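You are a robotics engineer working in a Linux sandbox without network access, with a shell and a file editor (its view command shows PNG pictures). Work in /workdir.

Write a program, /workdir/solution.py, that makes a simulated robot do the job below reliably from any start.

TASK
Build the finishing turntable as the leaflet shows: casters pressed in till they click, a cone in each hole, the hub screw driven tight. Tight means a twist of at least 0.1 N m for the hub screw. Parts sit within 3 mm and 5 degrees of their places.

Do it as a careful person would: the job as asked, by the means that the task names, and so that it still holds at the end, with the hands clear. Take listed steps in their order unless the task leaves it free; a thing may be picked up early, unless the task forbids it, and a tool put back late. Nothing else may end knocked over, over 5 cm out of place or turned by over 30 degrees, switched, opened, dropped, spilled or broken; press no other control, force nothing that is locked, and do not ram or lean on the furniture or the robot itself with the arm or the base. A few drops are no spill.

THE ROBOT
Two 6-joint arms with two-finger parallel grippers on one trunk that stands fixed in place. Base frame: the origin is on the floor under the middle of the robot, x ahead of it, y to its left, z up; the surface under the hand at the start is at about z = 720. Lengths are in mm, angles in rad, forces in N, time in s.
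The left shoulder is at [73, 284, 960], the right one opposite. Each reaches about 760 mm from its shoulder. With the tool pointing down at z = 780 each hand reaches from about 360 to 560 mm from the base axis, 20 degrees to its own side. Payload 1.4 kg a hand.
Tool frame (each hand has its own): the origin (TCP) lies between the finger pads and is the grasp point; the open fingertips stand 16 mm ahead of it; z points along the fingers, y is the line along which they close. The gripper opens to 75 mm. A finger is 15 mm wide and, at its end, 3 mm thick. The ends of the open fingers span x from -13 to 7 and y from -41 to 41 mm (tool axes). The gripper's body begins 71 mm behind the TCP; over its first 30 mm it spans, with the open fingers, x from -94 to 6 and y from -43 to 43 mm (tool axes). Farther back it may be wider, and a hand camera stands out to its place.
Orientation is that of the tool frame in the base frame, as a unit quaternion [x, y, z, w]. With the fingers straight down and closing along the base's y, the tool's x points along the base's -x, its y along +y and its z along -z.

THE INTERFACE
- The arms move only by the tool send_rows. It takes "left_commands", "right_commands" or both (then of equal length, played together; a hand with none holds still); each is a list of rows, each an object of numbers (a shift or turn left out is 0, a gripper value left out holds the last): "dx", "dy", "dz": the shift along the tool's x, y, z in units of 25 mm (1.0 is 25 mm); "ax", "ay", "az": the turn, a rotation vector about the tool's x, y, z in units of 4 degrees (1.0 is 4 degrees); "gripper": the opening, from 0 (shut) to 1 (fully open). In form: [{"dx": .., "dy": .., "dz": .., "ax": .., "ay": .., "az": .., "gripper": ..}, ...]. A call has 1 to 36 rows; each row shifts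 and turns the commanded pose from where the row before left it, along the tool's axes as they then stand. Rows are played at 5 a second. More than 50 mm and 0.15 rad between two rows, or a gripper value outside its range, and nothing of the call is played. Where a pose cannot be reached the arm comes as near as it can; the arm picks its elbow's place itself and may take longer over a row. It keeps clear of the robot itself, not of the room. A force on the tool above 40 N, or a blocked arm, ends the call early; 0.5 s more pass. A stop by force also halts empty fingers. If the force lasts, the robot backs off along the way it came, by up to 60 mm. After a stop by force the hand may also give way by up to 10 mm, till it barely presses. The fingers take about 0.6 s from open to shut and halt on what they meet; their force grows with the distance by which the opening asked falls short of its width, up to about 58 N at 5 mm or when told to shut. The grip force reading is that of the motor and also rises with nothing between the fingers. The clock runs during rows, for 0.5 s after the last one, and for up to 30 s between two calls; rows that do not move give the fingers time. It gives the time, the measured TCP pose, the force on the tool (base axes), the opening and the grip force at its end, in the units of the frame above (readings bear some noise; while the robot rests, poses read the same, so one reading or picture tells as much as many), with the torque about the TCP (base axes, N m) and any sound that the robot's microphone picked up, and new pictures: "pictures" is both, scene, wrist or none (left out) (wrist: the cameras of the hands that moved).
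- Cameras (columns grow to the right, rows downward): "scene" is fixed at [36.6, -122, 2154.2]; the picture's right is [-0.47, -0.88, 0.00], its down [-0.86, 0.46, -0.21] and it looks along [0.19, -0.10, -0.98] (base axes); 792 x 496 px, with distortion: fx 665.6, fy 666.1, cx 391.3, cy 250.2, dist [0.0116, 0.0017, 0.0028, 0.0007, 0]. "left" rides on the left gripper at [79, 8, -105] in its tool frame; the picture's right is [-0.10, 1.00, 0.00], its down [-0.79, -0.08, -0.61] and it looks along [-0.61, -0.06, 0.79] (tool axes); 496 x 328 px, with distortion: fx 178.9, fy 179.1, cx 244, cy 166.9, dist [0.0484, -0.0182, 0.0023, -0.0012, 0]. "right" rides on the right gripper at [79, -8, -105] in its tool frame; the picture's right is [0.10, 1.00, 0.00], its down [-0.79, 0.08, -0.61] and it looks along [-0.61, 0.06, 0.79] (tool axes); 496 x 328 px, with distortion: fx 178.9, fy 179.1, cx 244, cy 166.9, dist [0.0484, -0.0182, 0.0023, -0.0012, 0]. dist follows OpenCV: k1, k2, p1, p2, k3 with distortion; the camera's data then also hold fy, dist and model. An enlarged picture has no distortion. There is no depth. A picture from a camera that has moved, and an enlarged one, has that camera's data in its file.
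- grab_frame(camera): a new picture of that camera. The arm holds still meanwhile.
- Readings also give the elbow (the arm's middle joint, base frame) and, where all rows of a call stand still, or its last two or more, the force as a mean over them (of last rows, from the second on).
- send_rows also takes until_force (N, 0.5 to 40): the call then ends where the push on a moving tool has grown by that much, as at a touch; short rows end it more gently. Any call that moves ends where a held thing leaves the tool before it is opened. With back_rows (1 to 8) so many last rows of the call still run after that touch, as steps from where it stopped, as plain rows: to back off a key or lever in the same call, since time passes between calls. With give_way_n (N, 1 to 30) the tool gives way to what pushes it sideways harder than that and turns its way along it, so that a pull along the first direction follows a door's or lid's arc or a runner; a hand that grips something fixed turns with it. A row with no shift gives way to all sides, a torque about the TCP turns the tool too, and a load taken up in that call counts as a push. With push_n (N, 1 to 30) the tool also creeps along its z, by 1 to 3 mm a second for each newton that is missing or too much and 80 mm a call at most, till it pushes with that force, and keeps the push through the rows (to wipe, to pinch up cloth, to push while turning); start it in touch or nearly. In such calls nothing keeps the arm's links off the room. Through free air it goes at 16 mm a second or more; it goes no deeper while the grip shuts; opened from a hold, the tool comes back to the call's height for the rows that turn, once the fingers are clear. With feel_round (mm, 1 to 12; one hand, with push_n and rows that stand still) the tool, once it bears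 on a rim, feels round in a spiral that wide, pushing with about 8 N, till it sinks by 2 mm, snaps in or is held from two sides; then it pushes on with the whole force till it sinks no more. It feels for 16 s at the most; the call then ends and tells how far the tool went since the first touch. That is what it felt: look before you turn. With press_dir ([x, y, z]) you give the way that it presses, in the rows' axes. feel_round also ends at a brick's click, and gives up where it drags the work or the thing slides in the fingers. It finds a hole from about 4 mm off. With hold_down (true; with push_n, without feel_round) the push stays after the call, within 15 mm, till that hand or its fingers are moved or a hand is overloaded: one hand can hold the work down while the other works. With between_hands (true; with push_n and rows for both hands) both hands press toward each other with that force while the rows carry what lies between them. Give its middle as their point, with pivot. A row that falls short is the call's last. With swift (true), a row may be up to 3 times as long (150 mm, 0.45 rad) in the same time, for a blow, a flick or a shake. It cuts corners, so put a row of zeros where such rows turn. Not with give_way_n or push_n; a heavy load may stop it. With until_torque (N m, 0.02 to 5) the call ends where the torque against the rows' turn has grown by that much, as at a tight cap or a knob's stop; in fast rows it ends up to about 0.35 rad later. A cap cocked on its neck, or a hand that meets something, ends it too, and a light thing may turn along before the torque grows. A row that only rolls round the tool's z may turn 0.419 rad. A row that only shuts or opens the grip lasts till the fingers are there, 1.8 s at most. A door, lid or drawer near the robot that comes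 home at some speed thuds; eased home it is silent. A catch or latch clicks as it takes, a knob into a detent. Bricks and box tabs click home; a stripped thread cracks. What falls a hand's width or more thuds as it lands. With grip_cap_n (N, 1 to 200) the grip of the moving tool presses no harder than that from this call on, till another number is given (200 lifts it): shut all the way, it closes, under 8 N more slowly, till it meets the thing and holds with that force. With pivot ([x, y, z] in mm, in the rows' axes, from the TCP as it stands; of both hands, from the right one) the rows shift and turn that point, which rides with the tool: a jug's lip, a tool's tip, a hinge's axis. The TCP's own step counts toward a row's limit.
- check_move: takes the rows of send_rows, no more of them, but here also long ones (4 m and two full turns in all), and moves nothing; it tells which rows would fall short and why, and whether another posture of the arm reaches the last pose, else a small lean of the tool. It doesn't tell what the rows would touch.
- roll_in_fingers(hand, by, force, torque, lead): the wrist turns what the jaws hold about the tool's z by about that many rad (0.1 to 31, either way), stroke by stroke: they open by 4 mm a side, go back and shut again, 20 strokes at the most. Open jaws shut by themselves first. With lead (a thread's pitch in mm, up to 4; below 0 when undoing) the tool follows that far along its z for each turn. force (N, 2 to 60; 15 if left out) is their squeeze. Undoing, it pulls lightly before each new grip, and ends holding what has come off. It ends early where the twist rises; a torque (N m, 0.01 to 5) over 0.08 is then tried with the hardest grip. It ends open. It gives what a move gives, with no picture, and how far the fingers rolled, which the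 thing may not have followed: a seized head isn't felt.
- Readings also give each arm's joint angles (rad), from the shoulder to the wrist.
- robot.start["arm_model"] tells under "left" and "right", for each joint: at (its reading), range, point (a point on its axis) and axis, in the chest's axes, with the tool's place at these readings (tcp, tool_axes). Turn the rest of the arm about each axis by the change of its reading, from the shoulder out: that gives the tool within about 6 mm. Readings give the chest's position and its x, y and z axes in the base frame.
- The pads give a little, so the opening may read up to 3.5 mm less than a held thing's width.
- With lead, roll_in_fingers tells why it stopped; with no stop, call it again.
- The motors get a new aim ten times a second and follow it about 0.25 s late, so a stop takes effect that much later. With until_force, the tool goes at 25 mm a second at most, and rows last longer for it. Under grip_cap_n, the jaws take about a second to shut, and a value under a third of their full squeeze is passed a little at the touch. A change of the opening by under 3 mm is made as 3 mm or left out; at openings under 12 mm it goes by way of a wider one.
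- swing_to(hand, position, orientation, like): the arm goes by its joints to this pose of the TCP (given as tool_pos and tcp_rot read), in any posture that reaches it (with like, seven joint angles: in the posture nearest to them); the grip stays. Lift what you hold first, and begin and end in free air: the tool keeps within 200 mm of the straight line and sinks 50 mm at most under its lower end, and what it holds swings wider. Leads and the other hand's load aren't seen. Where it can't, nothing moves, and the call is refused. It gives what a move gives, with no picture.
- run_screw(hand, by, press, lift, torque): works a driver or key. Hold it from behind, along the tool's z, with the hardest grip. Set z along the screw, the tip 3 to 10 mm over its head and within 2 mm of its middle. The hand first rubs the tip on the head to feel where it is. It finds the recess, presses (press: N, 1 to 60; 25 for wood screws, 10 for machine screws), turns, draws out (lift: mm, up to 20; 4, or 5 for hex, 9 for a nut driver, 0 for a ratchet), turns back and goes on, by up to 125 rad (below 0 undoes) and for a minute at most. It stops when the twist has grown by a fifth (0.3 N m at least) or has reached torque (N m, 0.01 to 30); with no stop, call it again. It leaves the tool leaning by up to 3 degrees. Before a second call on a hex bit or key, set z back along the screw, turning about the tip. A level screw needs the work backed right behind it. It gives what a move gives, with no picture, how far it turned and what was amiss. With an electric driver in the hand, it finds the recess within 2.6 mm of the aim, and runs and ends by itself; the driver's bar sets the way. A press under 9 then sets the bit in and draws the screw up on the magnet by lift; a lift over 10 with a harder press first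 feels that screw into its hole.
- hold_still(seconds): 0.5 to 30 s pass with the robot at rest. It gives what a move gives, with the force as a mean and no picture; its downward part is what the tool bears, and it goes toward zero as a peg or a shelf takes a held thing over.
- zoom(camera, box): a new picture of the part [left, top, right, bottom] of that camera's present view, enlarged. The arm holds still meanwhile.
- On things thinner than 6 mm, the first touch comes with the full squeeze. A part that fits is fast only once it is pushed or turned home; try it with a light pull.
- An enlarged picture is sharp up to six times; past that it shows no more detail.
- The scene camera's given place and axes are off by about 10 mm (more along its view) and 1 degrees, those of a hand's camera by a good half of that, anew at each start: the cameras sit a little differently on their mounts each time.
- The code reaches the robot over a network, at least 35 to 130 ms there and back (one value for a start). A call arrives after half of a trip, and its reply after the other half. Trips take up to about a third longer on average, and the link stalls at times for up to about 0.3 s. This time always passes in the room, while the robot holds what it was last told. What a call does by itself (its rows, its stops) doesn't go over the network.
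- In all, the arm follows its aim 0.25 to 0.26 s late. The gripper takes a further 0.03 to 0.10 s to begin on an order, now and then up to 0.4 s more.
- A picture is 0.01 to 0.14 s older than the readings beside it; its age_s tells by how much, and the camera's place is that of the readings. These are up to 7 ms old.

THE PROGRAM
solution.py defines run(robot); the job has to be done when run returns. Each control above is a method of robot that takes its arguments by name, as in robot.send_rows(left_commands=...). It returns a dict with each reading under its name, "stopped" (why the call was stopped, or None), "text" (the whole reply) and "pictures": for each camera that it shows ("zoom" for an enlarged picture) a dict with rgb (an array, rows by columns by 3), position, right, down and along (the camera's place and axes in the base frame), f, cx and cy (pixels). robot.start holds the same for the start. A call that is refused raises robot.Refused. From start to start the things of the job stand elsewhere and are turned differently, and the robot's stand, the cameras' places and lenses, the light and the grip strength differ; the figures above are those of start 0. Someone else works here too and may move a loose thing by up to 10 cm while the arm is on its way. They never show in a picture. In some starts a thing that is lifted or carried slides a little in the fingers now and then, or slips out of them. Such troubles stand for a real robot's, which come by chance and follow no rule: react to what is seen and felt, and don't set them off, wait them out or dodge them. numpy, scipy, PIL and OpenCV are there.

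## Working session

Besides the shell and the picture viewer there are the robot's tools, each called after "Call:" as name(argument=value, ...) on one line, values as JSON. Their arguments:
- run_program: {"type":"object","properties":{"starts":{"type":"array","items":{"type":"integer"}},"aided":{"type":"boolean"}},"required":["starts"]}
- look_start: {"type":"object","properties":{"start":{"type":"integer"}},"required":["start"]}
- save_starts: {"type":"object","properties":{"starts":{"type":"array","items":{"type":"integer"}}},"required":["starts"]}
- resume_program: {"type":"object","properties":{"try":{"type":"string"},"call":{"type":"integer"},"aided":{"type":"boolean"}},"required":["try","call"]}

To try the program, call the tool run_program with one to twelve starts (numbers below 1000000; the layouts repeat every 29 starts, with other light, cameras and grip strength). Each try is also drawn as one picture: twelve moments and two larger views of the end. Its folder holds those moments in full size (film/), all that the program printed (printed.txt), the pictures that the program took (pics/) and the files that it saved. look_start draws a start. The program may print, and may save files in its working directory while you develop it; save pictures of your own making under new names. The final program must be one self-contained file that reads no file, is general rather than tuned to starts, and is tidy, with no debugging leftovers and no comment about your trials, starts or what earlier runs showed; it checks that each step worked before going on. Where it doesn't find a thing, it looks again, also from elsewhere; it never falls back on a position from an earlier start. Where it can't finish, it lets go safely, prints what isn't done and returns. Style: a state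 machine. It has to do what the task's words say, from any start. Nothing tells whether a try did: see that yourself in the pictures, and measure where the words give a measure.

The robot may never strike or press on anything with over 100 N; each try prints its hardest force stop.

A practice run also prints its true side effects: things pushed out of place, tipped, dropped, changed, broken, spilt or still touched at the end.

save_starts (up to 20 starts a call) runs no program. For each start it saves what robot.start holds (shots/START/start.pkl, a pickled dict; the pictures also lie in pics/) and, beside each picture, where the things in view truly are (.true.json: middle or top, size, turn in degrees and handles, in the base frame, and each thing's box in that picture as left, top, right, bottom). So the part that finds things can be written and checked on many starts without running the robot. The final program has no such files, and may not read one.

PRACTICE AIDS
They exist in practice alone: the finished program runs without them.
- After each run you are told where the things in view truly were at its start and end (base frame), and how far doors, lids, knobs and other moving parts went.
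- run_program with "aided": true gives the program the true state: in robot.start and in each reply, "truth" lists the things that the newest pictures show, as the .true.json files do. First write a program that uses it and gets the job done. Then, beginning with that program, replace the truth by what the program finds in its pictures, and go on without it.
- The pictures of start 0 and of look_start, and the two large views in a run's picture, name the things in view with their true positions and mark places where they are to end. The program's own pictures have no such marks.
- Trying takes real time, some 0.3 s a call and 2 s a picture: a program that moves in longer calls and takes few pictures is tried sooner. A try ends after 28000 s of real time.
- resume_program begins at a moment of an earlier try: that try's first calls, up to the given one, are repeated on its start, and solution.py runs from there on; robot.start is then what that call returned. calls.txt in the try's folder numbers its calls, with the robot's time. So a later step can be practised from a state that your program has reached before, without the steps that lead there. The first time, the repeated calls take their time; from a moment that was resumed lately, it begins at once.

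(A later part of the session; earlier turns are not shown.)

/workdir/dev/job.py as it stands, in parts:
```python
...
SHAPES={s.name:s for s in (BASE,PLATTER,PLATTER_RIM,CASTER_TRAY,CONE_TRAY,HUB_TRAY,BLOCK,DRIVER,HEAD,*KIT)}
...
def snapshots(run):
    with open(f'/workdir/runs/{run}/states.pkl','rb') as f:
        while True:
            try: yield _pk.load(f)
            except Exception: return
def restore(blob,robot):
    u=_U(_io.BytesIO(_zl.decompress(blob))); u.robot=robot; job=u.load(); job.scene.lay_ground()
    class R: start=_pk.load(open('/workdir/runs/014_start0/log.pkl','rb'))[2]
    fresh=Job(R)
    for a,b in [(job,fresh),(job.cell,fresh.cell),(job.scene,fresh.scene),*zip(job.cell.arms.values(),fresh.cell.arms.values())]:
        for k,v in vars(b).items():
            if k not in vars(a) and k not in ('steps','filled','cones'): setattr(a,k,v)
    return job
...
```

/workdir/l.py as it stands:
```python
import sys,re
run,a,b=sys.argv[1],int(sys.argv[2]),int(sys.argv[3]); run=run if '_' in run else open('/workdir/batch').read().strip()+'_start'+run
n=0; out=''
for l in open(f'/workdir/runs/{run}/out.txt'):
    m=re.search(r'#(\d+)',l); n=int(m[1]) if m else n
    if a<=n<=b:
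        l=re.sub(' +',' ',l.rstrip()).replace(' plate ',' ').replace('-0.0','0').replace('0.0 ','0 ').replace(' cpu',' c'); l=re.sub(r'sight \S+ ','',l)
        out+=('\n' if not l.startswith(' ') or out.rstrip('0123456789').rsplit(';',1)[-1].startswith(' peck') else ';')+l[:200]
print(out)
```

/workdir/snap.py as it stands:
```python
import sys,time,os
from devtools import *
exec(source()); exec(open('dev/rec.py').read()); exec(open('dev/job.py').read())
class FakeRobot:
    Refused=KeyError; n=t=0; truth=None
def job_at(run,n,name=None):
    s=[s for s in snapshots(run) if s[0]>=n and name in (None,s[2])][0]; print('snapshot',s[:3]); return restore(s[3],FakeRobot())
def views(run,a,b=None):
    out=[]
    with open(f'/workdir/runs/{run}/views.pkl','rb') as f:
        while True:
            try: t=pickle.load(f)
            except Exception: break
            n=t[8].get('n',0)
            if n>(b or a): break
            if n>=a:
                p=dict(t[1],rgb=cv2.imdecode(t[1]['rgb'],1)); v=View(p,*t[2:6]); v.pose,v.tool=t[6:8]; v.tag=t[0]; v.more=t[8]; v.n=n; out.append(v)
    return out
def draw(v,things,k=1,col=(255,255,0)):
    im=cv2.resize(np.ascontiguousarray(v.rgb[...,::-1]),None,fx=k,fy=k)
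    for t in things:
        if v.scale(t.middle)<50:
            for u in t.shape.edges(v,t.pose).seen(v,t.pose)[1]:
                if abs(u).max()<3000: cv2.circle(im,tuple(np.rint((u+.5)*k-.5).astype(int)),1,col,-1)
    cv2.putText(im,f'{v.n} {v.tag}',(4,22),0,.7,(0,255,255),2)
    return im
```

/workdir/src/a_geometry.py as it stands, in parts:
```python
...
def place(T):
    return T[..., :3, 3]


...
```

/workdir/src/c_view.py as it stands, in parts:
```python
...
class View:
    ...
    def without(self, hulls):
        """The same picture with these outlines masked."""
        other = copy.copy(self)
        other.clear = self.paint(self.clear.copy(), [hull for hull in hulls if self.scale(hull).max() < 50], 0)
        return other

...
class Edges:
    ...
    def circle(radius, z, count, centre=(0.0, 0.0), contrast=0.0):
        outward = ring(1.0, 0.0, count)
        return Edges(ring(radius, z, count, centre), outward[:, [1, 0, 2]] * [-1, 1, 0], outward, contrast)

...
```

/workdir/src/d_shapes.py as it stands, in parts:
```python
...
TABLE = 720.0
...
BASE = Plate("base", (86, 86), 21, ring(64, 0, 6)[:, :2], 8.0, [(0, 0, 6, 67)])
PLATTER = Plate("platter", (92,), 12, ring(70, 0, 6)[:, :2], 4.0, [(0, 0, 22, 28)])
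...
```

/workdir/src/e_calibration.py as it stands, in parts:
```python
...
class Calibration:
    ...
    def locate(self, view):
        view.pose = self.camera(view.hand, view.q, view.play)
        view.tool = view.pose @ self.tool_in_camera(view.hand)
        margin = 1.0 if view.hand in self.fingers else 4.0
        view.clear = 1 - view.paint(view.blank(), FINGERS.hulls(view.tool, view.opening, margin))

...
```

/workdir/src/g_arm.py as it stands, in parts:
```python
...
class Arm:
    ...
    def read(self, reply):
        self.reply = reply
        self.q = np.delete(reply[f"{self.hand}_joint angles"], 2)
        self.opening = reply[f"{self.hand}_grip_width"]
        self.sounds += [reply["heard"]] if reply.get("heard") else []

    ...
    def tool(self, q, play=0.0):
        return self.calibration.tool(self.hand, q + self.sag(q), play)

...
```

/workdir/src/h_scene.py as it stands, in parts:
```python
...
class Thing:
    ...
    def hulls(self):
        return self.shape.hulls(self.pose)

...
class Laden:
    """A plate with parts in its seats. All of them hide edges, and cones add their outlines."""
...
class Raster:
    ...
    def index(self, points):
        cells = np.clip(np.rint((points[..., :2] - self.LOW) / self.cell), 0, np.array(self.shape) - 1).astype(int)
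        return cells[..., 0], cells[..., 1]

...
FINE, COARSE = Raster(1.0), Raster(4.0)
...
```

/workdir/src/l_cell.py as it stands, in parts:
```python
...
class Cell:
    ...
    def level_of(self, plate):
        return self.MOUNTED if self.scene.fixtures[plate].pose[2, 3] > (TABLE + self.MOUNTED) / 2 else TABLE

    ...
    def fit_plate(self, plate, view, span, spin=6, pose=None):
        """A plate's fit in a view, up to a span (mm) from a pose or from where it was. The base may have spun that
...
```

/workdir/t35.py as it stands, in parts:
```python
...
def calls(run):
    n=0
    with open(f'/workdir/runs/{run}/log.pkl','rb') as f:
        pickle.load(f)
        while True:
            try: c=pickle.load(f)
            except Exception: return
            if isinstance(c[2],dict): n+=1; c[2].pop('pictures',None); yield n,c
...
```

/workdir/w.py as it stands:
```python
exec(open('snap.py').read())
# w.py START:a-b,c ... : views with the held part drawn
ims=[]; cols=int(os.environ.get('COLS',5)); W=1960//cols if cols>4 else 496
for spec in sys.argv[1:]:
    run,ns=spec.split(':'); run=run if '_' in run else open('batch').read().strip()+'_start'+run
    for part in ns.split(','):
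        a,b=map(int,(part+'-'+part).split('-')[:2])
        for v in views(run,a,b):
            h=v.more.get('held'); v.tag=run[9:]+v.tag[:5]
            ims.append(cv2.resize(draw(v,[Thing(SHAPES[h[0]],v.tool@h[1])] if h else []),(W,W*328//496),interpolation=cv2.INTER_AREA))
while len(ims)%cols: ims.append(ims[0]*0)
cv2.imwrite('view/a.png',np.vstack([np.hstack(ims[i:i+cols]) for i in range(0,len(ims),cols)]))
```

View /workdir/view/a.png

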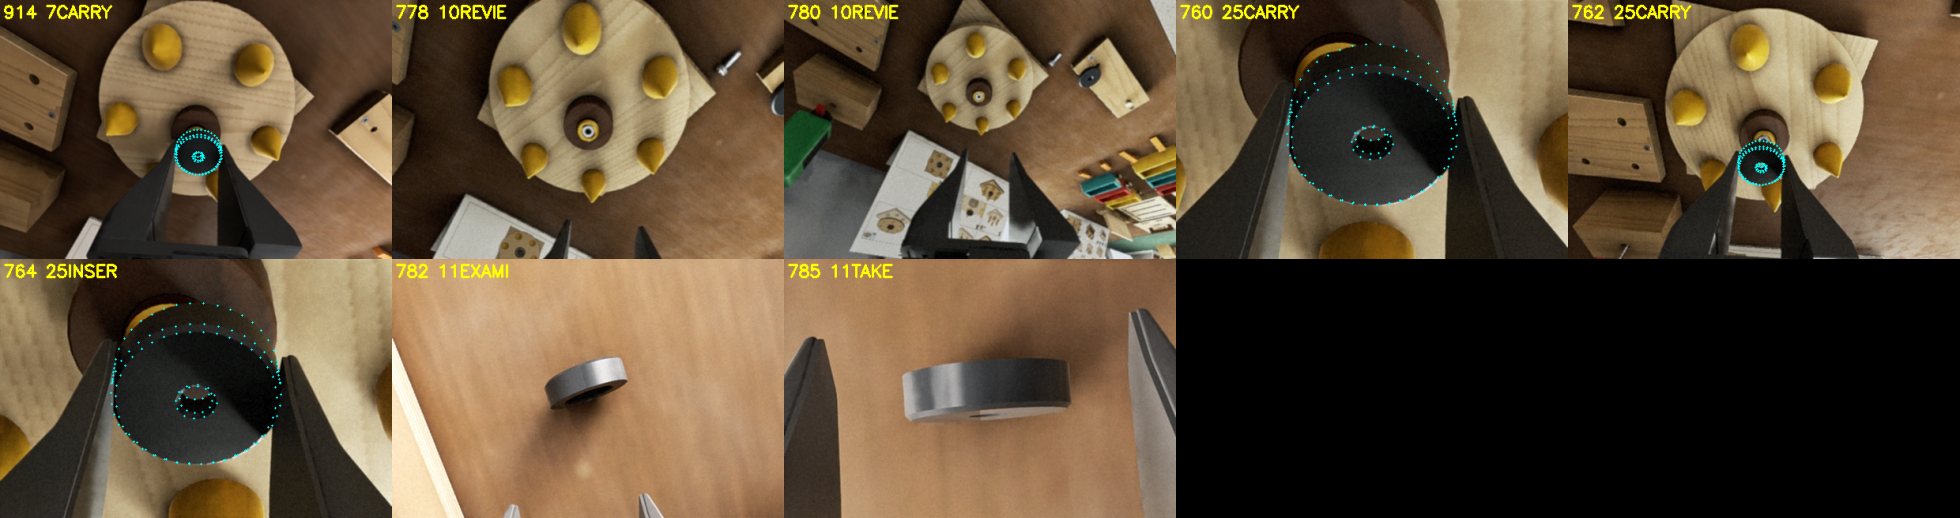

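```bash
cd /workdir && cat > t37.py <<'E'
exec(open('snap.py').read())
ims=[]
for spec in sys.argv[1:]:
    run,ns=spec.split(':'); run=open('batch').read().strip()+'_start'+run; S=list(snapshots(run))
    for n in map(int,ns.split(',')):
        v=views(run,n)[0]; s=[s for s in S if s[0]<v.n][-1]; job=restore(s[3],FakeRobot()); sc=job.scene
        plate=PLATTER if job.cell.level_of(PLATTER)>TABLE else BASE
        job.cell.calibration.locate(v)
        for arm in job.cell.arms.values(): arm.held=None
        if v.more.get('held'): v=v.without(SHAPES[v.more['held'][0]].hulls(v.tool@v.more['held'][1]))
        f=job.cell.fit_plate(plate,v,8); seats=[x for x in sc.fitted if x.plate is plate]
        v.tag=' %s %.2f s%.2f'%(run[9:],f.support,f.in_sight); ims.append(cv2.resize(draw(v,[type('T',(),dict(shape=Laden(plate,seats),pose=f.pose,middle=place(f.pose)))]),(496,328)))
while len(ims)%4: ims.append(ims[0]*0)
cv2.imwrite('view/a.png',np.vstack([np.hstack(ims[i:i+4]) for i in range(0,len(ims),4)]))
E
python t37.py 7:914 10:778 25:620,709,715,759,786,855 11:639,799,908,985
```

```text
(no output)
```

View /workdir/view/a.png

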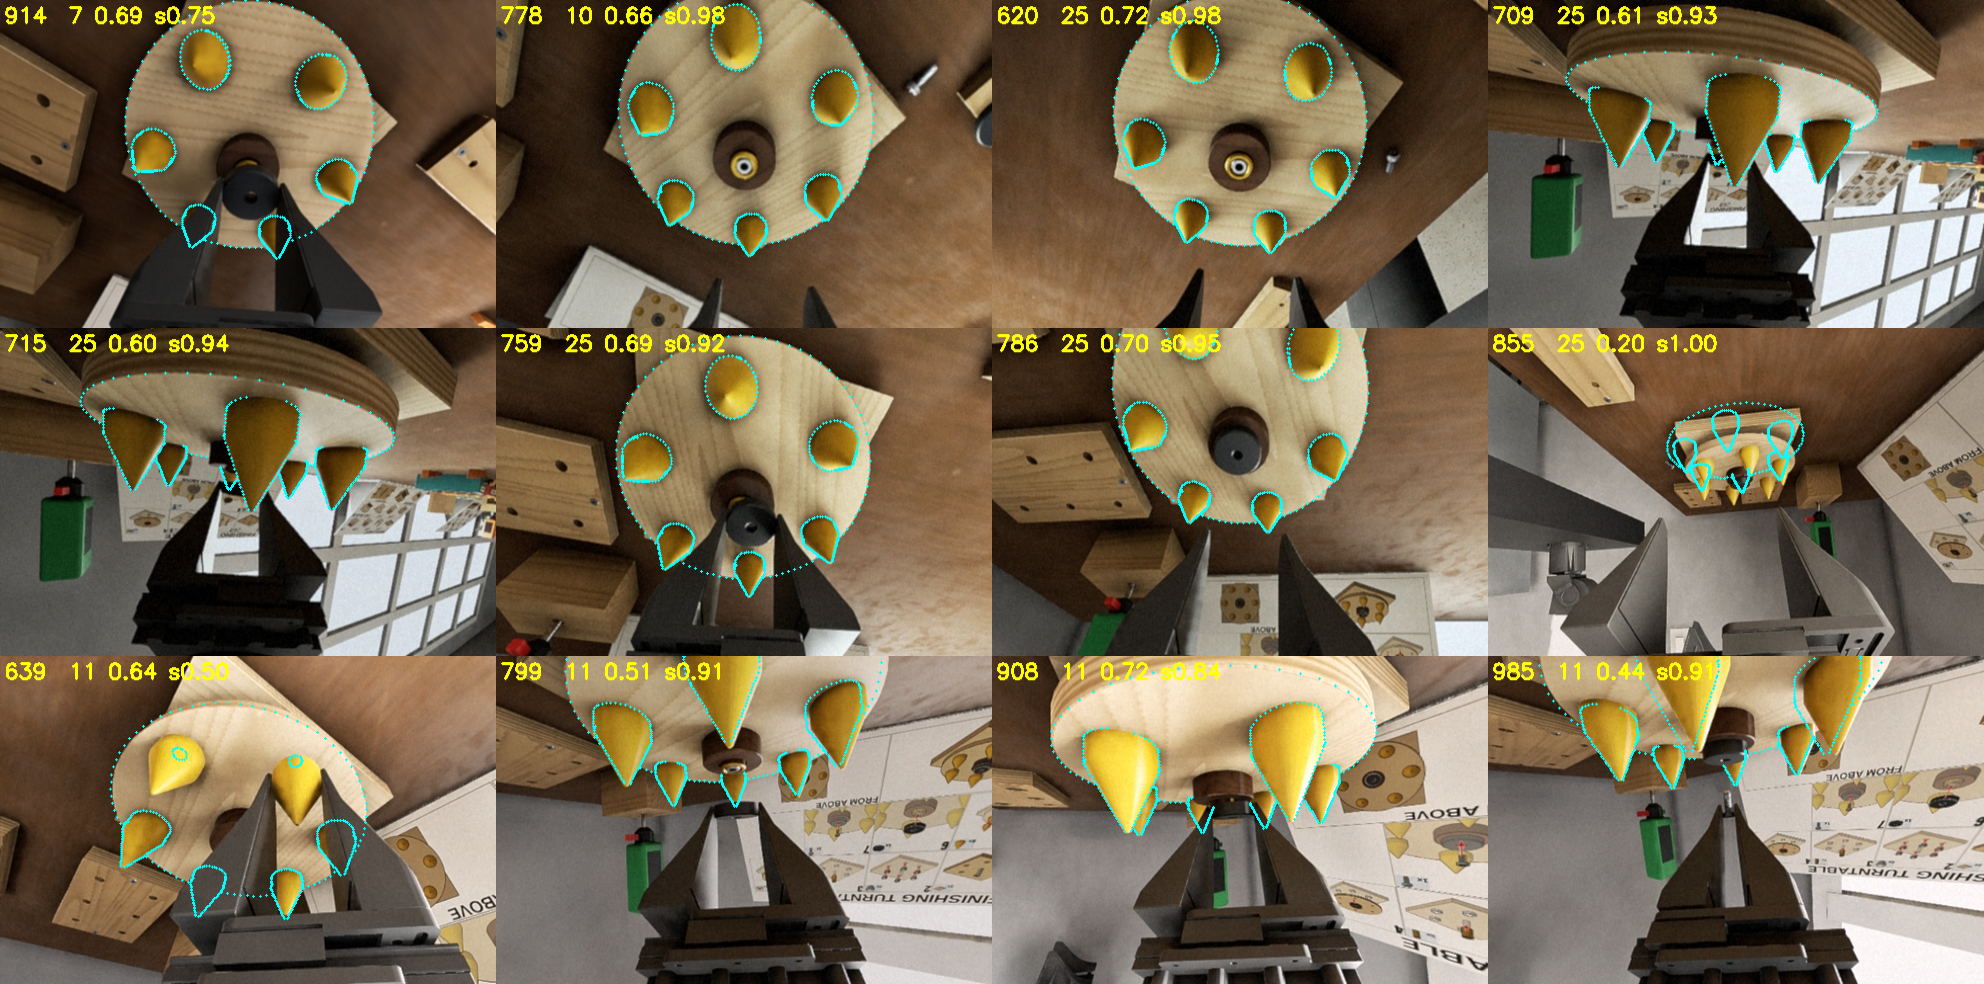

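```bash
cd /workdir && python l.py 2 652 800 | cut -c1-420; python t35.py 2:652:800:sleeve 10:393:470:sleeve
```

```text
#652 1015s c97 CHOOSE sleeve 10
#652 1015s c97 EXAMINE sleeve 10; found 0s sleeve(331 405 730)t90 a0.69 T(337 405 729)t90; plan 0s left cost 9.1 seat(450 67 741) t0 slant 30/60 open 34.0
#659 1034s c99 TAKE sleeve 10; reloc (0.2 1.0 0.2); reloc (-0.4 -1.8 -1.9); steer 5 (-0.5 -1.1 -6.6) -> (-2.2 -2.1 -0.4) J3 1.30; grip 17.9
#671 1054s c99 CARRY sleeve 10; held 0.72 (2.0 -0.1 8.1) lean -54.9 0.4 h 35.8 w 17.9; plan 0s left cost 6.3 seat(450 67 741) t0 slant 31/55 open 17.9; base 0.98 (0.3 -2.5 0.7 0.1) #674
#674 1061s c100 INSERT sleeve 10; held 0.85 (1.9 0.1 8.3) lean -54.7 1.0 h 35.8 w 17.9; base 0.95 (-0.1 2.6 0.3 -0.2) #677; steer 1 (3.4 0.2 -1.5) -> (0.2 0.2 1.2) tilt 0.2 J3 2.33; peck depth 6.7 #680
 base 0.40 (-3.0 -2.2 3.5 0.1) #686
#686 1079s c100 CARRY sleeve 10
 held 0.84 (1.8 0.3 8.5) lean -54.4 1.0 h 35.9 w 17.9
 plan 0s left cost 6.1 seat(450 68 741) t0 slant 51/54 open 17.9
 base 0.48 (-3.4 5.2 10.2 -0.3) #689
 base 0.99 (-0.1 0.1 1.7 0.2) #696
#696 1097s c101 CARRY sleeve 10
 held 0.88 (1.3 0.2 9.2) lean -54.4 0.7 h 36.1 w 17.9
 plan 0s left cost 6.2 seat(432 79 741) t0 slant 17/54 open 17.9
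 base 0.98 (0.2 -1.2 1.5 0.1) #700
#700 1109s c101 INSERT sleeve 10
 held 0.86 (1.4 0.3 9.1) lean -54.2 0.6 h 36.1 w 17.9
 base 0.96 (0.2 1.5 0.2 -0.8) #703
 steer 5 (1.9 -1.3 -2.3) -> (0.4 -0.4 0.4) tilt 0.1 J3 2.42
 peck depth 7.6 #710
 base 0.40 (5.0 -2.7 -1.6 0.5) #716
#716 1131s c101 CARRY sleeve 10
 held 0.90 (1.2 0.1 9.4) lean -54.1 0.3 h 36.2 w 17.9
 plan 0s left cost 6.1 seat(433 80 740) t0 slant 50/54 open 17.9
 base 0.43 (2.6 -0.5 4.6 -0.1) #719
 base 0.82 (0.1 0 0.1 0.1) #726
#726 1151s c102 CARRY sleeve 10
 held 0.92 (0.9 0.1 9.8) lean -54.2 0.3 h 36.3 w 17.9
 plan 0s left cost 6.1 seat(413 90 741) t0 slant 17/54 open 17.9
 base 0.63 (4.6 -4.0 -4.8 -0.4) #730
#730 1162s c103 INSERT sleeve 10
 held 0.83 (1.0 0.3 9.7) lean -54.1 0.7 h 36.3 w 17.9
 base 0.52 (0.8 1.5 -0.6 0.0) #733
 steer 5 (2.6 -2.0 -0.8) -> (1.1 -0.7 1.3) tilt 0.5 J3 2.51
 peck depth -3.2 #739
 held 0.80 (1.0 0.5 9.6) lean -54.1 0.9 h 36.2 w 17.9
 base 0.51 (0.2 -0.1 0.8 0.6) #741
 touch corr (3.6 -3.1 -1.5) miss (6.3 -5.4)
 base 0.53 (-0.2 -0.7 -2.8 -0.1) #743
 steer 0 (-0.1 0.2 1.2) -> (-0.1 0.2 1.2) tilt 0.4 J3 2.51
 peck depth -1.2 #745
 held 0.75 (-1.1 0 12.5) lean -54.1 0.1 h 37.4 w 17.9
 base 0.54 (0 0.8 -0.5 0) #747
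 touch corr (3.6 -3.1 -1.5) miss (4.4 -5.5)
 base 0.50 (0 1.4 1.1 -0.3) #749
 steer 3 (-1.4 0.3 1.4) -> (-0.1 -0.2 3.6) tilt 0.8 J3 2.53
 peck depth -0.4 #754
 held 0.68 (-1.4 -0.2 12.9) lean -53.2 -0.1 h 37.6 w 17.9
 base 0.47 (0.1 1.2 -1.2 -0.1) #756
 base 0.48 (-0.2 1.3 -3.2 0.2) #758
#758 1192s c104 CARRY sleeve 10
 held 0.75 (-1.0 -0.2 12.4) lean -54.2 -0.3 h 37.4 w 17.9
#760 1197s c105 SET_DOWN sleeve 10
#765 1206s c105 CHOOSE sleeve 10
#765 1206s c105 EXAMINE sleeve 10
 found 0s sleeve(531 212 743)t0 a1.31 T(535 213 743)t0
 plan 0s left cost 0.1 seat(411 83 741) t0 slant 5/5 open 34.0
#767 1211s c107 TAKE sleeve 10
 reloc (-0.3 0.4 -0.1)
 reloc (0.7 -0.7 0.6)
 steer 5 (-0.9 0.4 -4.9) -> (0.3 0.3 -1.9) J3 1.01
 grip 18.5
#780 1228s c108 CARRY sleeve 10
 held 0.82 (-1.1 0 11.1) lean -5.1 -0.1 h 37.5 w 18.5
 plan 0s left cost 0.1 seat(411 83 741) t0 slant 5/5 open 18.5
 base 0.67 (-5.4 1.9 7.4 0.0) #784
#784 1233s c108 INSERT sleeve 10
 held 0.87 (-1.0 -0.1 11.1) lean -5.2 -0.3 h 37.3 w 18.5
 base 0.68 (0.2 -0.2 0.9 -0.2) #787
 steer 2 (-0.7 -0.3 -2.7) -> (-0.2 0.4 -2.7) tilt 0.1 J3 1.42
 peck depth 6.3 #790
#796 1251s c108 CHECK sleeve 10
 base 0.56 (0.3 -0.5 -4.8 1.0) #798
030_start2
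  #680 d6.7 [448.0, 74.0, 795.0] t 7 ([445.0, 75.0, 760.0], -92.0) F [0.7 0.7 1.4]
  #710 d7.6 [428.0, 87.0, 793.0] t 6 ([426.0, 88.0, 758.0], -95.0) F [-1.3 -0.9  1.1]
  #739 d-3.2 [418.0, 84.0, 813.0] t 1 ([418.0, 91.0, 757.0], -95.0) F [-1.4  2.3  4.3]
  #745 d-1.2 [413.0, 83.0, 813.0] t 2 ([418.0, 91.0, 757.0], -95.0) F [-1.   1.   3.2]
  #754 d-0.4 [412.0, 89.0, 814.0] t 2 ([418.0, 91.0, 757.0], -95.0) F [-1.7  0.7  4.1]
  #790 d6.3 [419.0, 91.0, 768.0] t 3 ([418.0, 91.0, 757.0], -95.0) F [-1.1  0.5  0. ]
030_start10
  #420 d8.8 [486.0, -61.0, 786.0] t 5 ([484.0, -61.0, 759.0], -90.0) F [-2.   1.1  1.4]
  #450 d10.6 [479.0, -54.0, 764.0] t 0 ([480.0, -54.0, 753.0], -92.0) F [-1.9  1.7  0.9]
```

```bash
cd /workdir && python w.py 2:655-800
```

```text
(no output)
```

View /workdir/view/a.png

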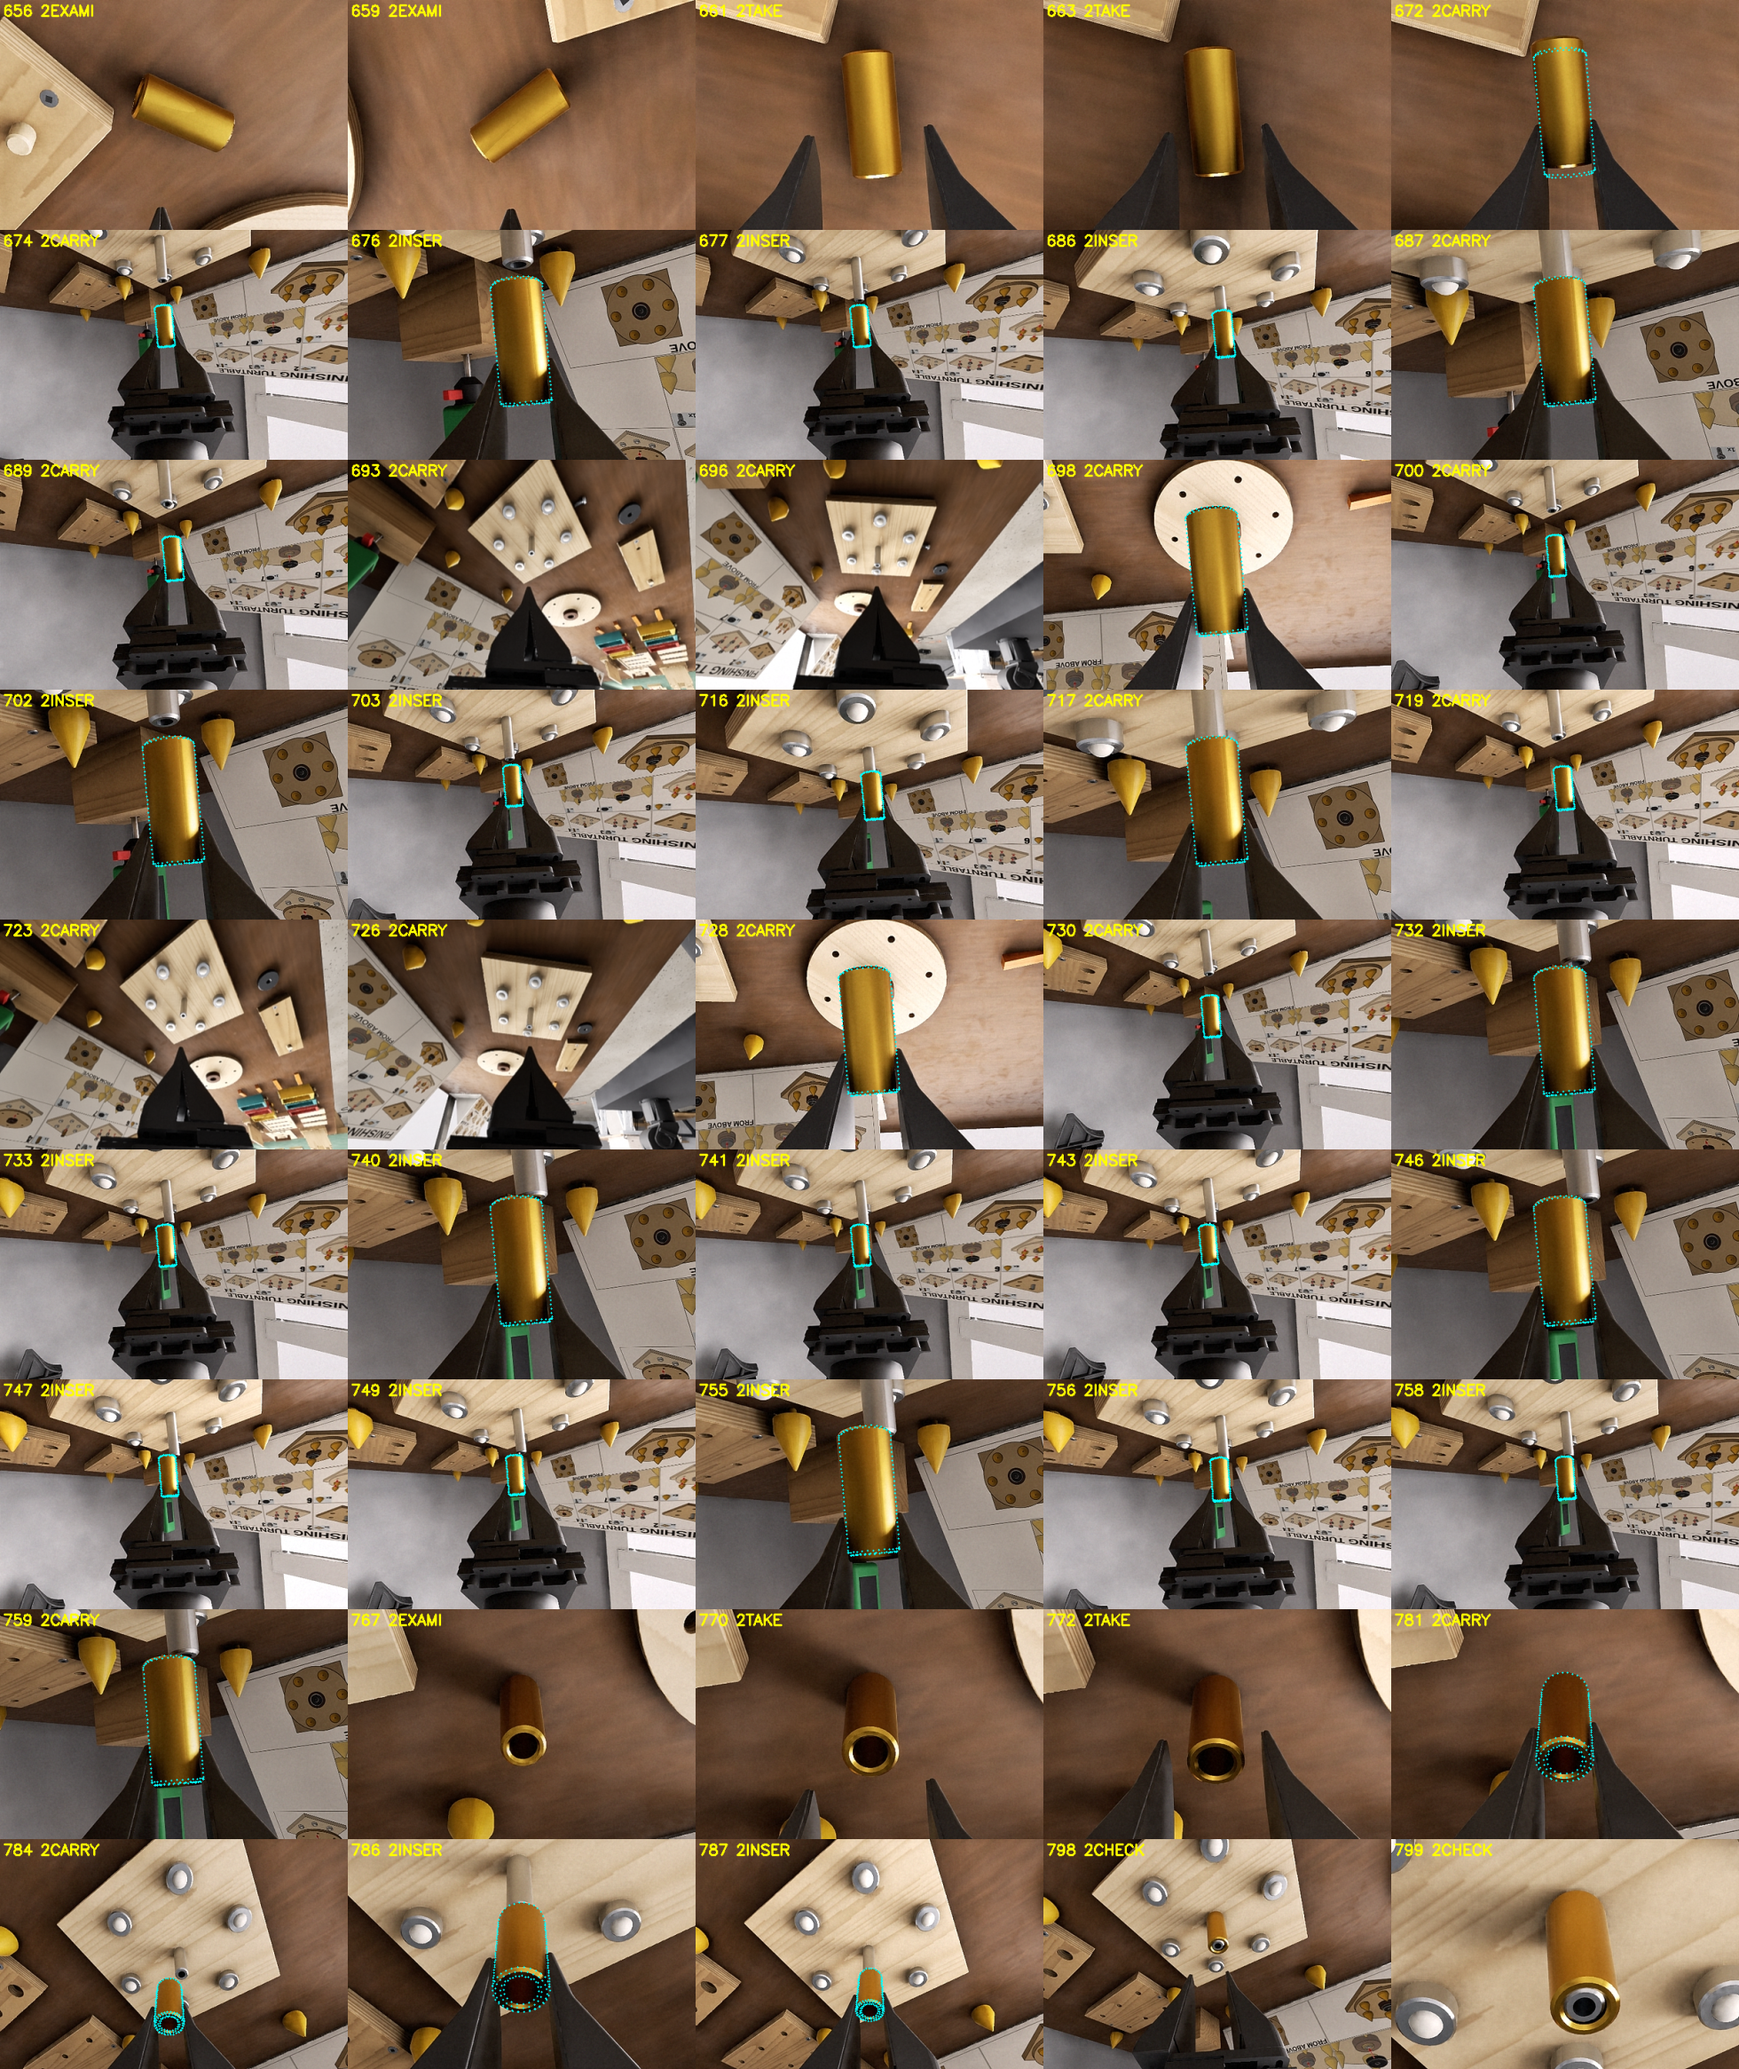

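```bash
cd /workdir && cat > t38.py <<'E'
from t35 import *
# t38.py START a b name : calls with true pose of the nearest such thing
run,a,b,name=sys.argv[1:5]; run=open('batch').read().strip()+'_start'+run if '_' not in run else run
for n,c in calls(run):
    if int(a)<=n<=int(b):
        r=c[2]; h=c[1].get('hand') or c[1].get('camera') or ('left' if 'left_commands' in c[1] else 'right'); h=h if h in('left','right') else 'right'
        p=np.array(r.get(h+'_tool_pos',[0,0,0])); T=[t for t in r.get('truth') or [] if name in t['name']]
        if c[0]=='zoom':
            t=min(T,key=lambda t:np.linalg.norm(np.array(t['centre'])-last)) if T else None; print(n,'zoom',t and (t['centre'],t['tilt']))
        else:
            last=p; print(n,c[0][:4],h[0],len(c[1].get(h+'_commands',[])),p,'F',np.array(r[h+'_contact_force']),'w',r[h+'_grip_width'],np.round(np.delete(r[h+'_joint angles'],2),2).tolist() if len(sys.argv)>5 else '',r.get('heard') or '',(r.get('stopped') or '')[:150])
    else: last=np.array(c[2].get('right_tool_pos',[0,0,0]))
E
python l.py 9 346 372 | cut -c1-400; python t38.py 9 346 368 caster; python w.py 9:346-366
```

```text
#346 536s c79 CHOOSE caster 11
#346 536s c79 EXAMINE caster 11; found 2s cone(332 -223 745)t0 a1.15 T(333 -223 743)t0; cone(330 -332 745)t0 a1.00 T(331 -332 743)t0; caster(340 -279 731)t72 a0.59 T(341 -278 731)t72; plan 0s right cost 6.8 seat(479 -113 730) t0 slant 32/40 open 36.0
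#351 550s c81 TAKE caster 11; reloc (-0.3 1.9 0.2); reloc (-0.7 -0.6 -0.8); steer 1 (0.2 -0.6 -2.4) -> (0.6 -0.4 0.2) J3 2.71; grip 21.2
TAKE: the right arm was stopped: stopped in row 6 (right hand): the held thing left the tool; the commanded pose is now the measured one
#359 564s c82 RECOVER caster 11; HEARD thud, thud #360
the caster has slipped out of the right hand
#365 571s c82 CHOOSE caster 11
#365 571s c82 SEARCH caster 11; found 6s cone(390 -212 741)t38 a1.17 T(399 -208 743)t0; cone(330 -225 744)t0 a1.10 T(333 -223 743)t0; cone(325 -329 741)t38 a1.08 T(331 -332 743)t0
#371 576s c89 CHOOSE caster 11
#371 576s c89 SEARCH caster 11
SEARCH: no camera gets a [ 280. -640. 720.]
#372 588s c89 RECOVER caster 11
346 send r 6 [ 532.7 -156.7  795.5] F [-0.3 -0.1 -1.2] w 0.0   
347 send r 27 [ 359.1 -261.   788.8] F [ 0.4 -0.1  1.1] w 0.0   
348 swin r 0 [ 359.1 -261.   788.7] F [0.6 0.5 1. ] w 0.0   
349 zoom ([341.0, -278.0, 731.0], 72)
350 send r 27 [ 372.1 -308.6  778.5] F [-1.3  0.8  1.7] w 0.0   
351 zoom ([341.0, -278.0, 731.0], 72)
352 send r 22 [ 331.1 -276.1  776.7] F [ 0.2 -0.6  0.7] w 36.0   
353 zoom ([341.0, -278.0, 731.0], 72)
354 send r 7 [ 329.9 -277.6  739.3] F [-0.6 -0.3  0.5] w 36.0   
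355 zoom ([341.0, -278.0, 731.0], 72)
356 send r 3 [ 329.9 -277.8  736.7] F [0.1 1.3 1.5] w 36.0   
357 send r 3 [ 329.9 -277.7  736.7] F [-0.3  0.2  1.7] w 21.2   
358 send r 1 [ 329.9 -277.9  736.7] F [-0.3  0.5  0.3] w 21.2   
359 send r 6 [ 328.7 -277.6  766.6] F [-0.3  0.2 -1.9] w 0.0   stopped in row 6 (right hand): the held thing left the tool; the commanded pose is now the measured one
360 send l 2 [ 293.3  369.4 1059.2] F [ 0.3  0.2 -0.3] w 74.8  thud, thud 
361 swin r 0 [ 328.4 -277.5  766.6] F [0.9 0.6 0.4] w 0.0   
362 send r 2 [ 328.4 -277.5  766.6] F [-0.4 -0.8  0.1] w 0.0   
363 swin r 0 [ 328.4 -277.3  766.6] F [ 0.3  0.3 -0.1] w 0.0   
364 send r 3 [ 328.4 -277.4  766.6] F [ 0.  -0.5  0.1] w 36.0   
365 send r 6 [ 330.7 -278.1  821.6] F [-0.7  0.3 -1.6] w 36.0   
366 send r 21 [ 352.3 -296.5  884.5] F [-3.3  0.9 -1.2] w 36.0   
367 zoom ([529.0, -155.0, 743.0], 0)
368 zoom ([529.0, -155.0, 743.0], 0)
```

View /workdir/view/a.png

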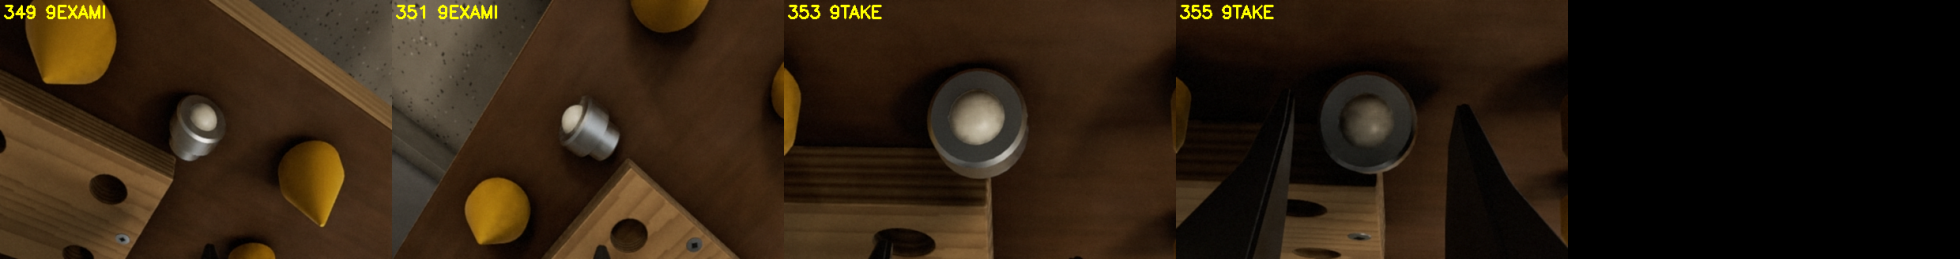

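```bash
cd /workdir && cat > t39.py <<'E'
from t35 import *
import glob,os
for r in sorted(glob.glob('runs/0*')):
    r=os.path.basename(r)
    if not os.path.exists(f'runs/{r}/log.pkl'): continue
    prev={}
    try:
      for n,c in calls(r):
        s=c[2].get('stopped') or ''
        h='left' if 'left hand' in s else 'right'
        if s and 'left the tool' in s: print(r,n,s[:22],len(c[1].get(h+'_commands',[])),prev.get(h+'_tool_pos'),'->',c[2][h+'_tool_pos'],'w',prev.get(h+'_grip_width'),c[2].get('heard'))
        elif s and r>'030': print('   ',r,n,s[:110])
        if c[0]!='zoom': prev=c[2]
    except Exception as e: pass
E
python t39.py
```

```text
029_start5 911 stopped in row 6 (left 6 [368.6, 543.3, 743.0] -> [371.2, 543.5, 776.5] w 20.5 None
030_start10 740 stopped in row 7 (righ 17 [433.6, -340.8, 776.6] -> [442.8, -298.6, 836.5] w 26.3 None
    030_start6 501 stopped in row 8 (right hand): the arm was blocked; the commanded pose is now the measured one
    030_start6 508 stopped in row 6 (right hand): the force on the tool passed its limit at 40 N (the readings are from after the
    030_start6 660 stopped in row 8 (right hand): the arm was blocked; the commanded pose is now the measured one
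    030_start6 666 stopped in row 5 (right hand): the arm was blocked; the commanded pose is now the measured one
    030_start6 670 stopped in row 6 (right hand): the arm was blocked; the commanded pose is now the measured one
    030_start7 510 stopped in row 3 (left hand): the arm was blocked; the commanded pose is now the measured one
030_start9 359 stopped in row 6 (righ 6 [329.9, -277.9, 736.7] -> [328.7, -277.6, 766.6] w 21.2 None
```

```bash
cd /workdir && python t38.py 6 495 512 cone j; python t38.py 6 657 673 cone j;  python l.py 6 494 512 | cut -c1-330
```

```text
495 zoom ([481.0, -96.0, 782.0], 0)
496 send r 13 [429.6 -47.3 824.2] F [-0.3  0.2  0.6] w 37.2 [0.83, 0.89, 1.3, 1.02, 1.97, -1.31]  
497 zoom ([481.0, -96.0, 782.0], 0)
498 send r 36 [ 338.8 -475.8  884. ] F [ 2.7 -0.7  0.8] w 37.2 [-0.5, 0.26, 1.9, 0.78, 1.72, 0.07]  
499 send r 14 [ 278.3 -521.   863. ] F [0.7 0.5 1. ] w 37.2 [-0.8, 0.15, 2.13, 0.58, 1.66, 0.41]  
500 zoom ([268.0, -525.0, 743.0], 0)
501 send r 9 [ 264.5 -528.7  796.1] F [ 0.4 -0.5  0.4] w 42.2 [-0.9, 0.48, 2.0, 0.63, 1.57, 0.42]  stopped in row 8 (right hand): the arm was blocked; the commanded pose is now the measured one
502 send l 2 [ 295.6  372.3 1058.1] F [-0.4  0.1  0.3] w 75.0 [-0.32, -0.19, 1.68, 1.33, 1.47, -0.28]  
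503 swin r 0 [ 264.6 -528.3  796.1] F [-0.7  1.   0. ] w 42.2 [-0.9, 0.48, 2.0, 0.63, 1.57, 0.42]  
504 send r 2 [ 264.6 -528.   796.2] F [-0.1  0.7  0.1] w 42.2 [-0.9, 0.48, 2.0, 0.63, 1.57, 0.42]  
505 swin r 0 [ 264.9 -527.7  796.2] F [1.1 0.3 0.4] w 42.2 [-0.9, 0.48, 2.0, 0.63, 1.57, 0.42]  
506 send r 3 [ 264.9 -527.7  796.2] F [ 0.3  0.  -0.1] w 42.2 [-0.9, 0.48, 2.0, 0.63, 1.57, 0.42]  
507 send r 5 [ 263.3 -526.   824.5] F [ 0.2  0.  -1.7] w 42.2 [-0.9, 0.42, 1.96, 0.75, 1.57, 0.42]  
508 send r 36 [ 268.1 -525.   891.3] F [0.3 0.7 0.5] w 42.2 [-0.88, 0.31, 1.82, 0.99, 1.57, 0.42]  stopped in row 6 (right hand): the force on the tool passed its limit at 40 N (the readings are from after the stop); the commanded pose is now the me
509 send l 2 [ 295.7  371.8 1058.1] F [ 0.5  1.  -0.6] w 75.0 [-0.32, -0.19, 1.68, 1.33, 1.47, -0.28]  
510 swin r 0 [ 269.3 -526.3  890.6] F [ 0.4 -0.3 -0.7] w 42.2 [-0.88, 0.31, 1.82, 0.98, 1.57, 0.42]  
511 send r 2 [ 269.2 -526.4  890.6] F [ 0.2 -0.6 -0.2] w 42.2 [-0.88, 0.31, 1.82, 0.98, 1.57, 0.42]  
512 send r 14 [ 362.7 -316.6  828.2] F [ 1.9 -0.4 -0.1] w 42.2 [-0.06, 0.23, 2.19, 0.56, 1.78, 1.02]  
657 send r 9 [ 276.5 -524.7  863.7] F [-0.6  0.   1.6] w 37.2 [-0.81, 0.16, 2.12, 0.59, 1.67, 0.41]  
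658 swin r 0 [ 275.8 -524.5  863.2] F [0.2 0.9 1.2] w 37.2 [-0.81, 0.16, 2.13, 0.59, 1.67, 0.41]  
659 zoom ([268.0, -525.0, 743.0], 0)
660 send r 9 [ 264.9 -529.5  795.3] F [0.8 0.7 0.7] w 42.2 [-0.9, 0.48, 2.0, 0.62, 1.58, 0.41]  stopped in row 8 (right hand): the arm was blocked; the commanded pose is now the measured one
661 send l 2 [ 298.2  371.1 1059.5] F [0.6 0.1 0. ] w 37.4 [-0.31, -0.18, 1.67, 1.33, 1.47, -0.29]  
662 swin r 0 [ 265.1 -529.2  795.4] F [ 0.5 -1.2 -0.1] w 42.2 [-0.9, 0.48, 2.0, 0.62, 1.58, 0.41]  
663 send r 2 [ 265.2 -529.1  795.4] F [ 0.2  0.1 -0.3] w 42.2 [-0.9, 0.48, 2.0, 0.62, 1.58, 0.41]  
664 swin r 0 [ 265.5 -528.6  795.5] F [-0.1 -1.  -0.1] w 42.2 [-0.89, 0.48, 2.0, 0.62, 1.58, 0.42]  
665 send r 3 [ 265.4 -528.7  795.5] F [ 0.7 -0.1  0. ] w 42.2 [-0.89, 0.48, 2.0, 0.62, 1.58, 0.42]  
666 send r 5 [ 265.7 -528.2  820.8] F [-0.1 -0.5  1.3] w 42.2 [-0.89, 0.43, 1.96, 0.72, 1.58, 0.42]  stopped in row 5 (right hand): the arm was blocked; the commanded pose is now the measured one
667 send l 2 [ 298.2  371.1 1059.5] F [ 1.  0. -1.] w 37.4 [-0.31, -0.18, 1.67, 1.33, 1.47, -0.29]  
668 swin r 0 [ 265.7 -528.1  821. ] F [-0.3  0.3 -0.6] w 42.2 [-0.89, 0.43, 1.96, 0.72, 1.58, 0.42]  
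669 send r 2 [ 265.9 -527.8  821.1] F [-0.9  0.9 -0.9] w 42.2 [-0.89, 0.43, 1.96, 0.72, 1.58, 0.42]  
670 send r 36 [ 269.6 -527.8  864.7] F [-0.3 -0.5  0.6] w 42.2 [-0.88, 0.35, 1.88, 0.88, 1.58, 0.42]  stopped in row 6 (right hand): the arm was blocked; the commanded pose is now the measured one
671 send l 2 [ 298.2  371.1 1059.5] F [ 0.3 -0.3 -0.2] w 37.4 [-0.31, -0.18, 1.67, 1.33, 1.47, -0.29]  
672 swin r 0 [ 269.6 -528.2  862.5] F [0.3 0.1 0. ] w 42.2 [-0.88, 0.35, 1.88, 0.87, 1.58, 0.42]  
673 send r 2 [ 269.6 -528.2  862.6] F [ 0.1  0.8 -0.8] w 42.2 [-0.88, 0.35, 1.88, 0.87, 1.58, 0.42]  

#497 829s c92 CHOOSE cone 6
#497 829s c92 EXAMINE cone 6; found 0s cone(263 -526 745)t0 a1.23 T(268 -525 743)t0; plan 0s right cost 0.2 seat(477 -217 758) t0 slant 0/0 open 42.0
#500 840s c94 TAKE cone 6
TAKE: the right arm was stopped: stopped in row 8 (right hand): the arm was blocked; the commanded pose is now the measured one
#501 844s c94 RECOVER cone 6
#507 850s c94 CHOOSE cone 6
#507 850s c94 EXAMINE cone 6
EXAMINE: the right arm was stopped: stopped in row 6 (right hand): the force on the tool passed its limit at 40 N (the readings are from after the stop); the commanded pose is now the measured one
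#508 853s c94 RECOVER cone 6
#511 855s c94 CHOOSE cone 6
#511 855s c94 EXAMINE cone 6; found 0s cone(339 -304 753)t0 a1.05 T(343 -303 753)t0; plan 0s right cost 0.7 seat(477 -217 758) t0 slant 0/0 open 42.0
```

```bash
cd /workdir && ls runs/030_start6 runs/030_start6/film | head -40; ls shots/6/pics 2>/dev/null; python - <<'E'
exec(open('snap.py').read())
job=job_at('030_start6',497); sc=job.scene; print('wall',sc.wall)
im=np.clip((sc.clutter-720),0,255).astype(np.uint8); im=cv2.cvtColor(im,cv2.COLOR_GRAY2BGR); im[sc.crowded,2]=200
for t in sc.loose: cv2.circle(im,tuple(int(v) for v in COARSE.index(t.middle)[::-1]),3,(0,255,255),-1)
im=cv2.resize(im[::-1,::-1],None,fx=2.4,fy=2.4,interpolation=cv2.INTER_NEAREST)
import glob
p=cv2.imread(glob.glob('shots/6/pics/*scene.png')[0]); p=cv2.resize(p,(int(792*480/496),480))
cv2.imwrite('view/a.png',np.hstack([im,p]))
E
```

```text
runs/030_start6:
calls.txt
done
film
film.png
log.pkl
out.txt
pics
printed.txt
solution.py
states.pkl
views.pkl

runs/030_start6/film:
00_0s.png
01_54s.png
02_136s.png
03_216s.png
04_308s.png
05_485s.png
06_675s.png
07_983s.png
08_1150s.png
09_1419s.png
10_1667s.png
11_1850s.png
000_left.json
000_left.png
000_left.true.json
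000_right.json
000_right.png
000_right.true.json
000_scene.json
000_scene.png
000_scene.true.json
snapshot (497, 828.6, 'CHOOSE')
wall -679.0
```

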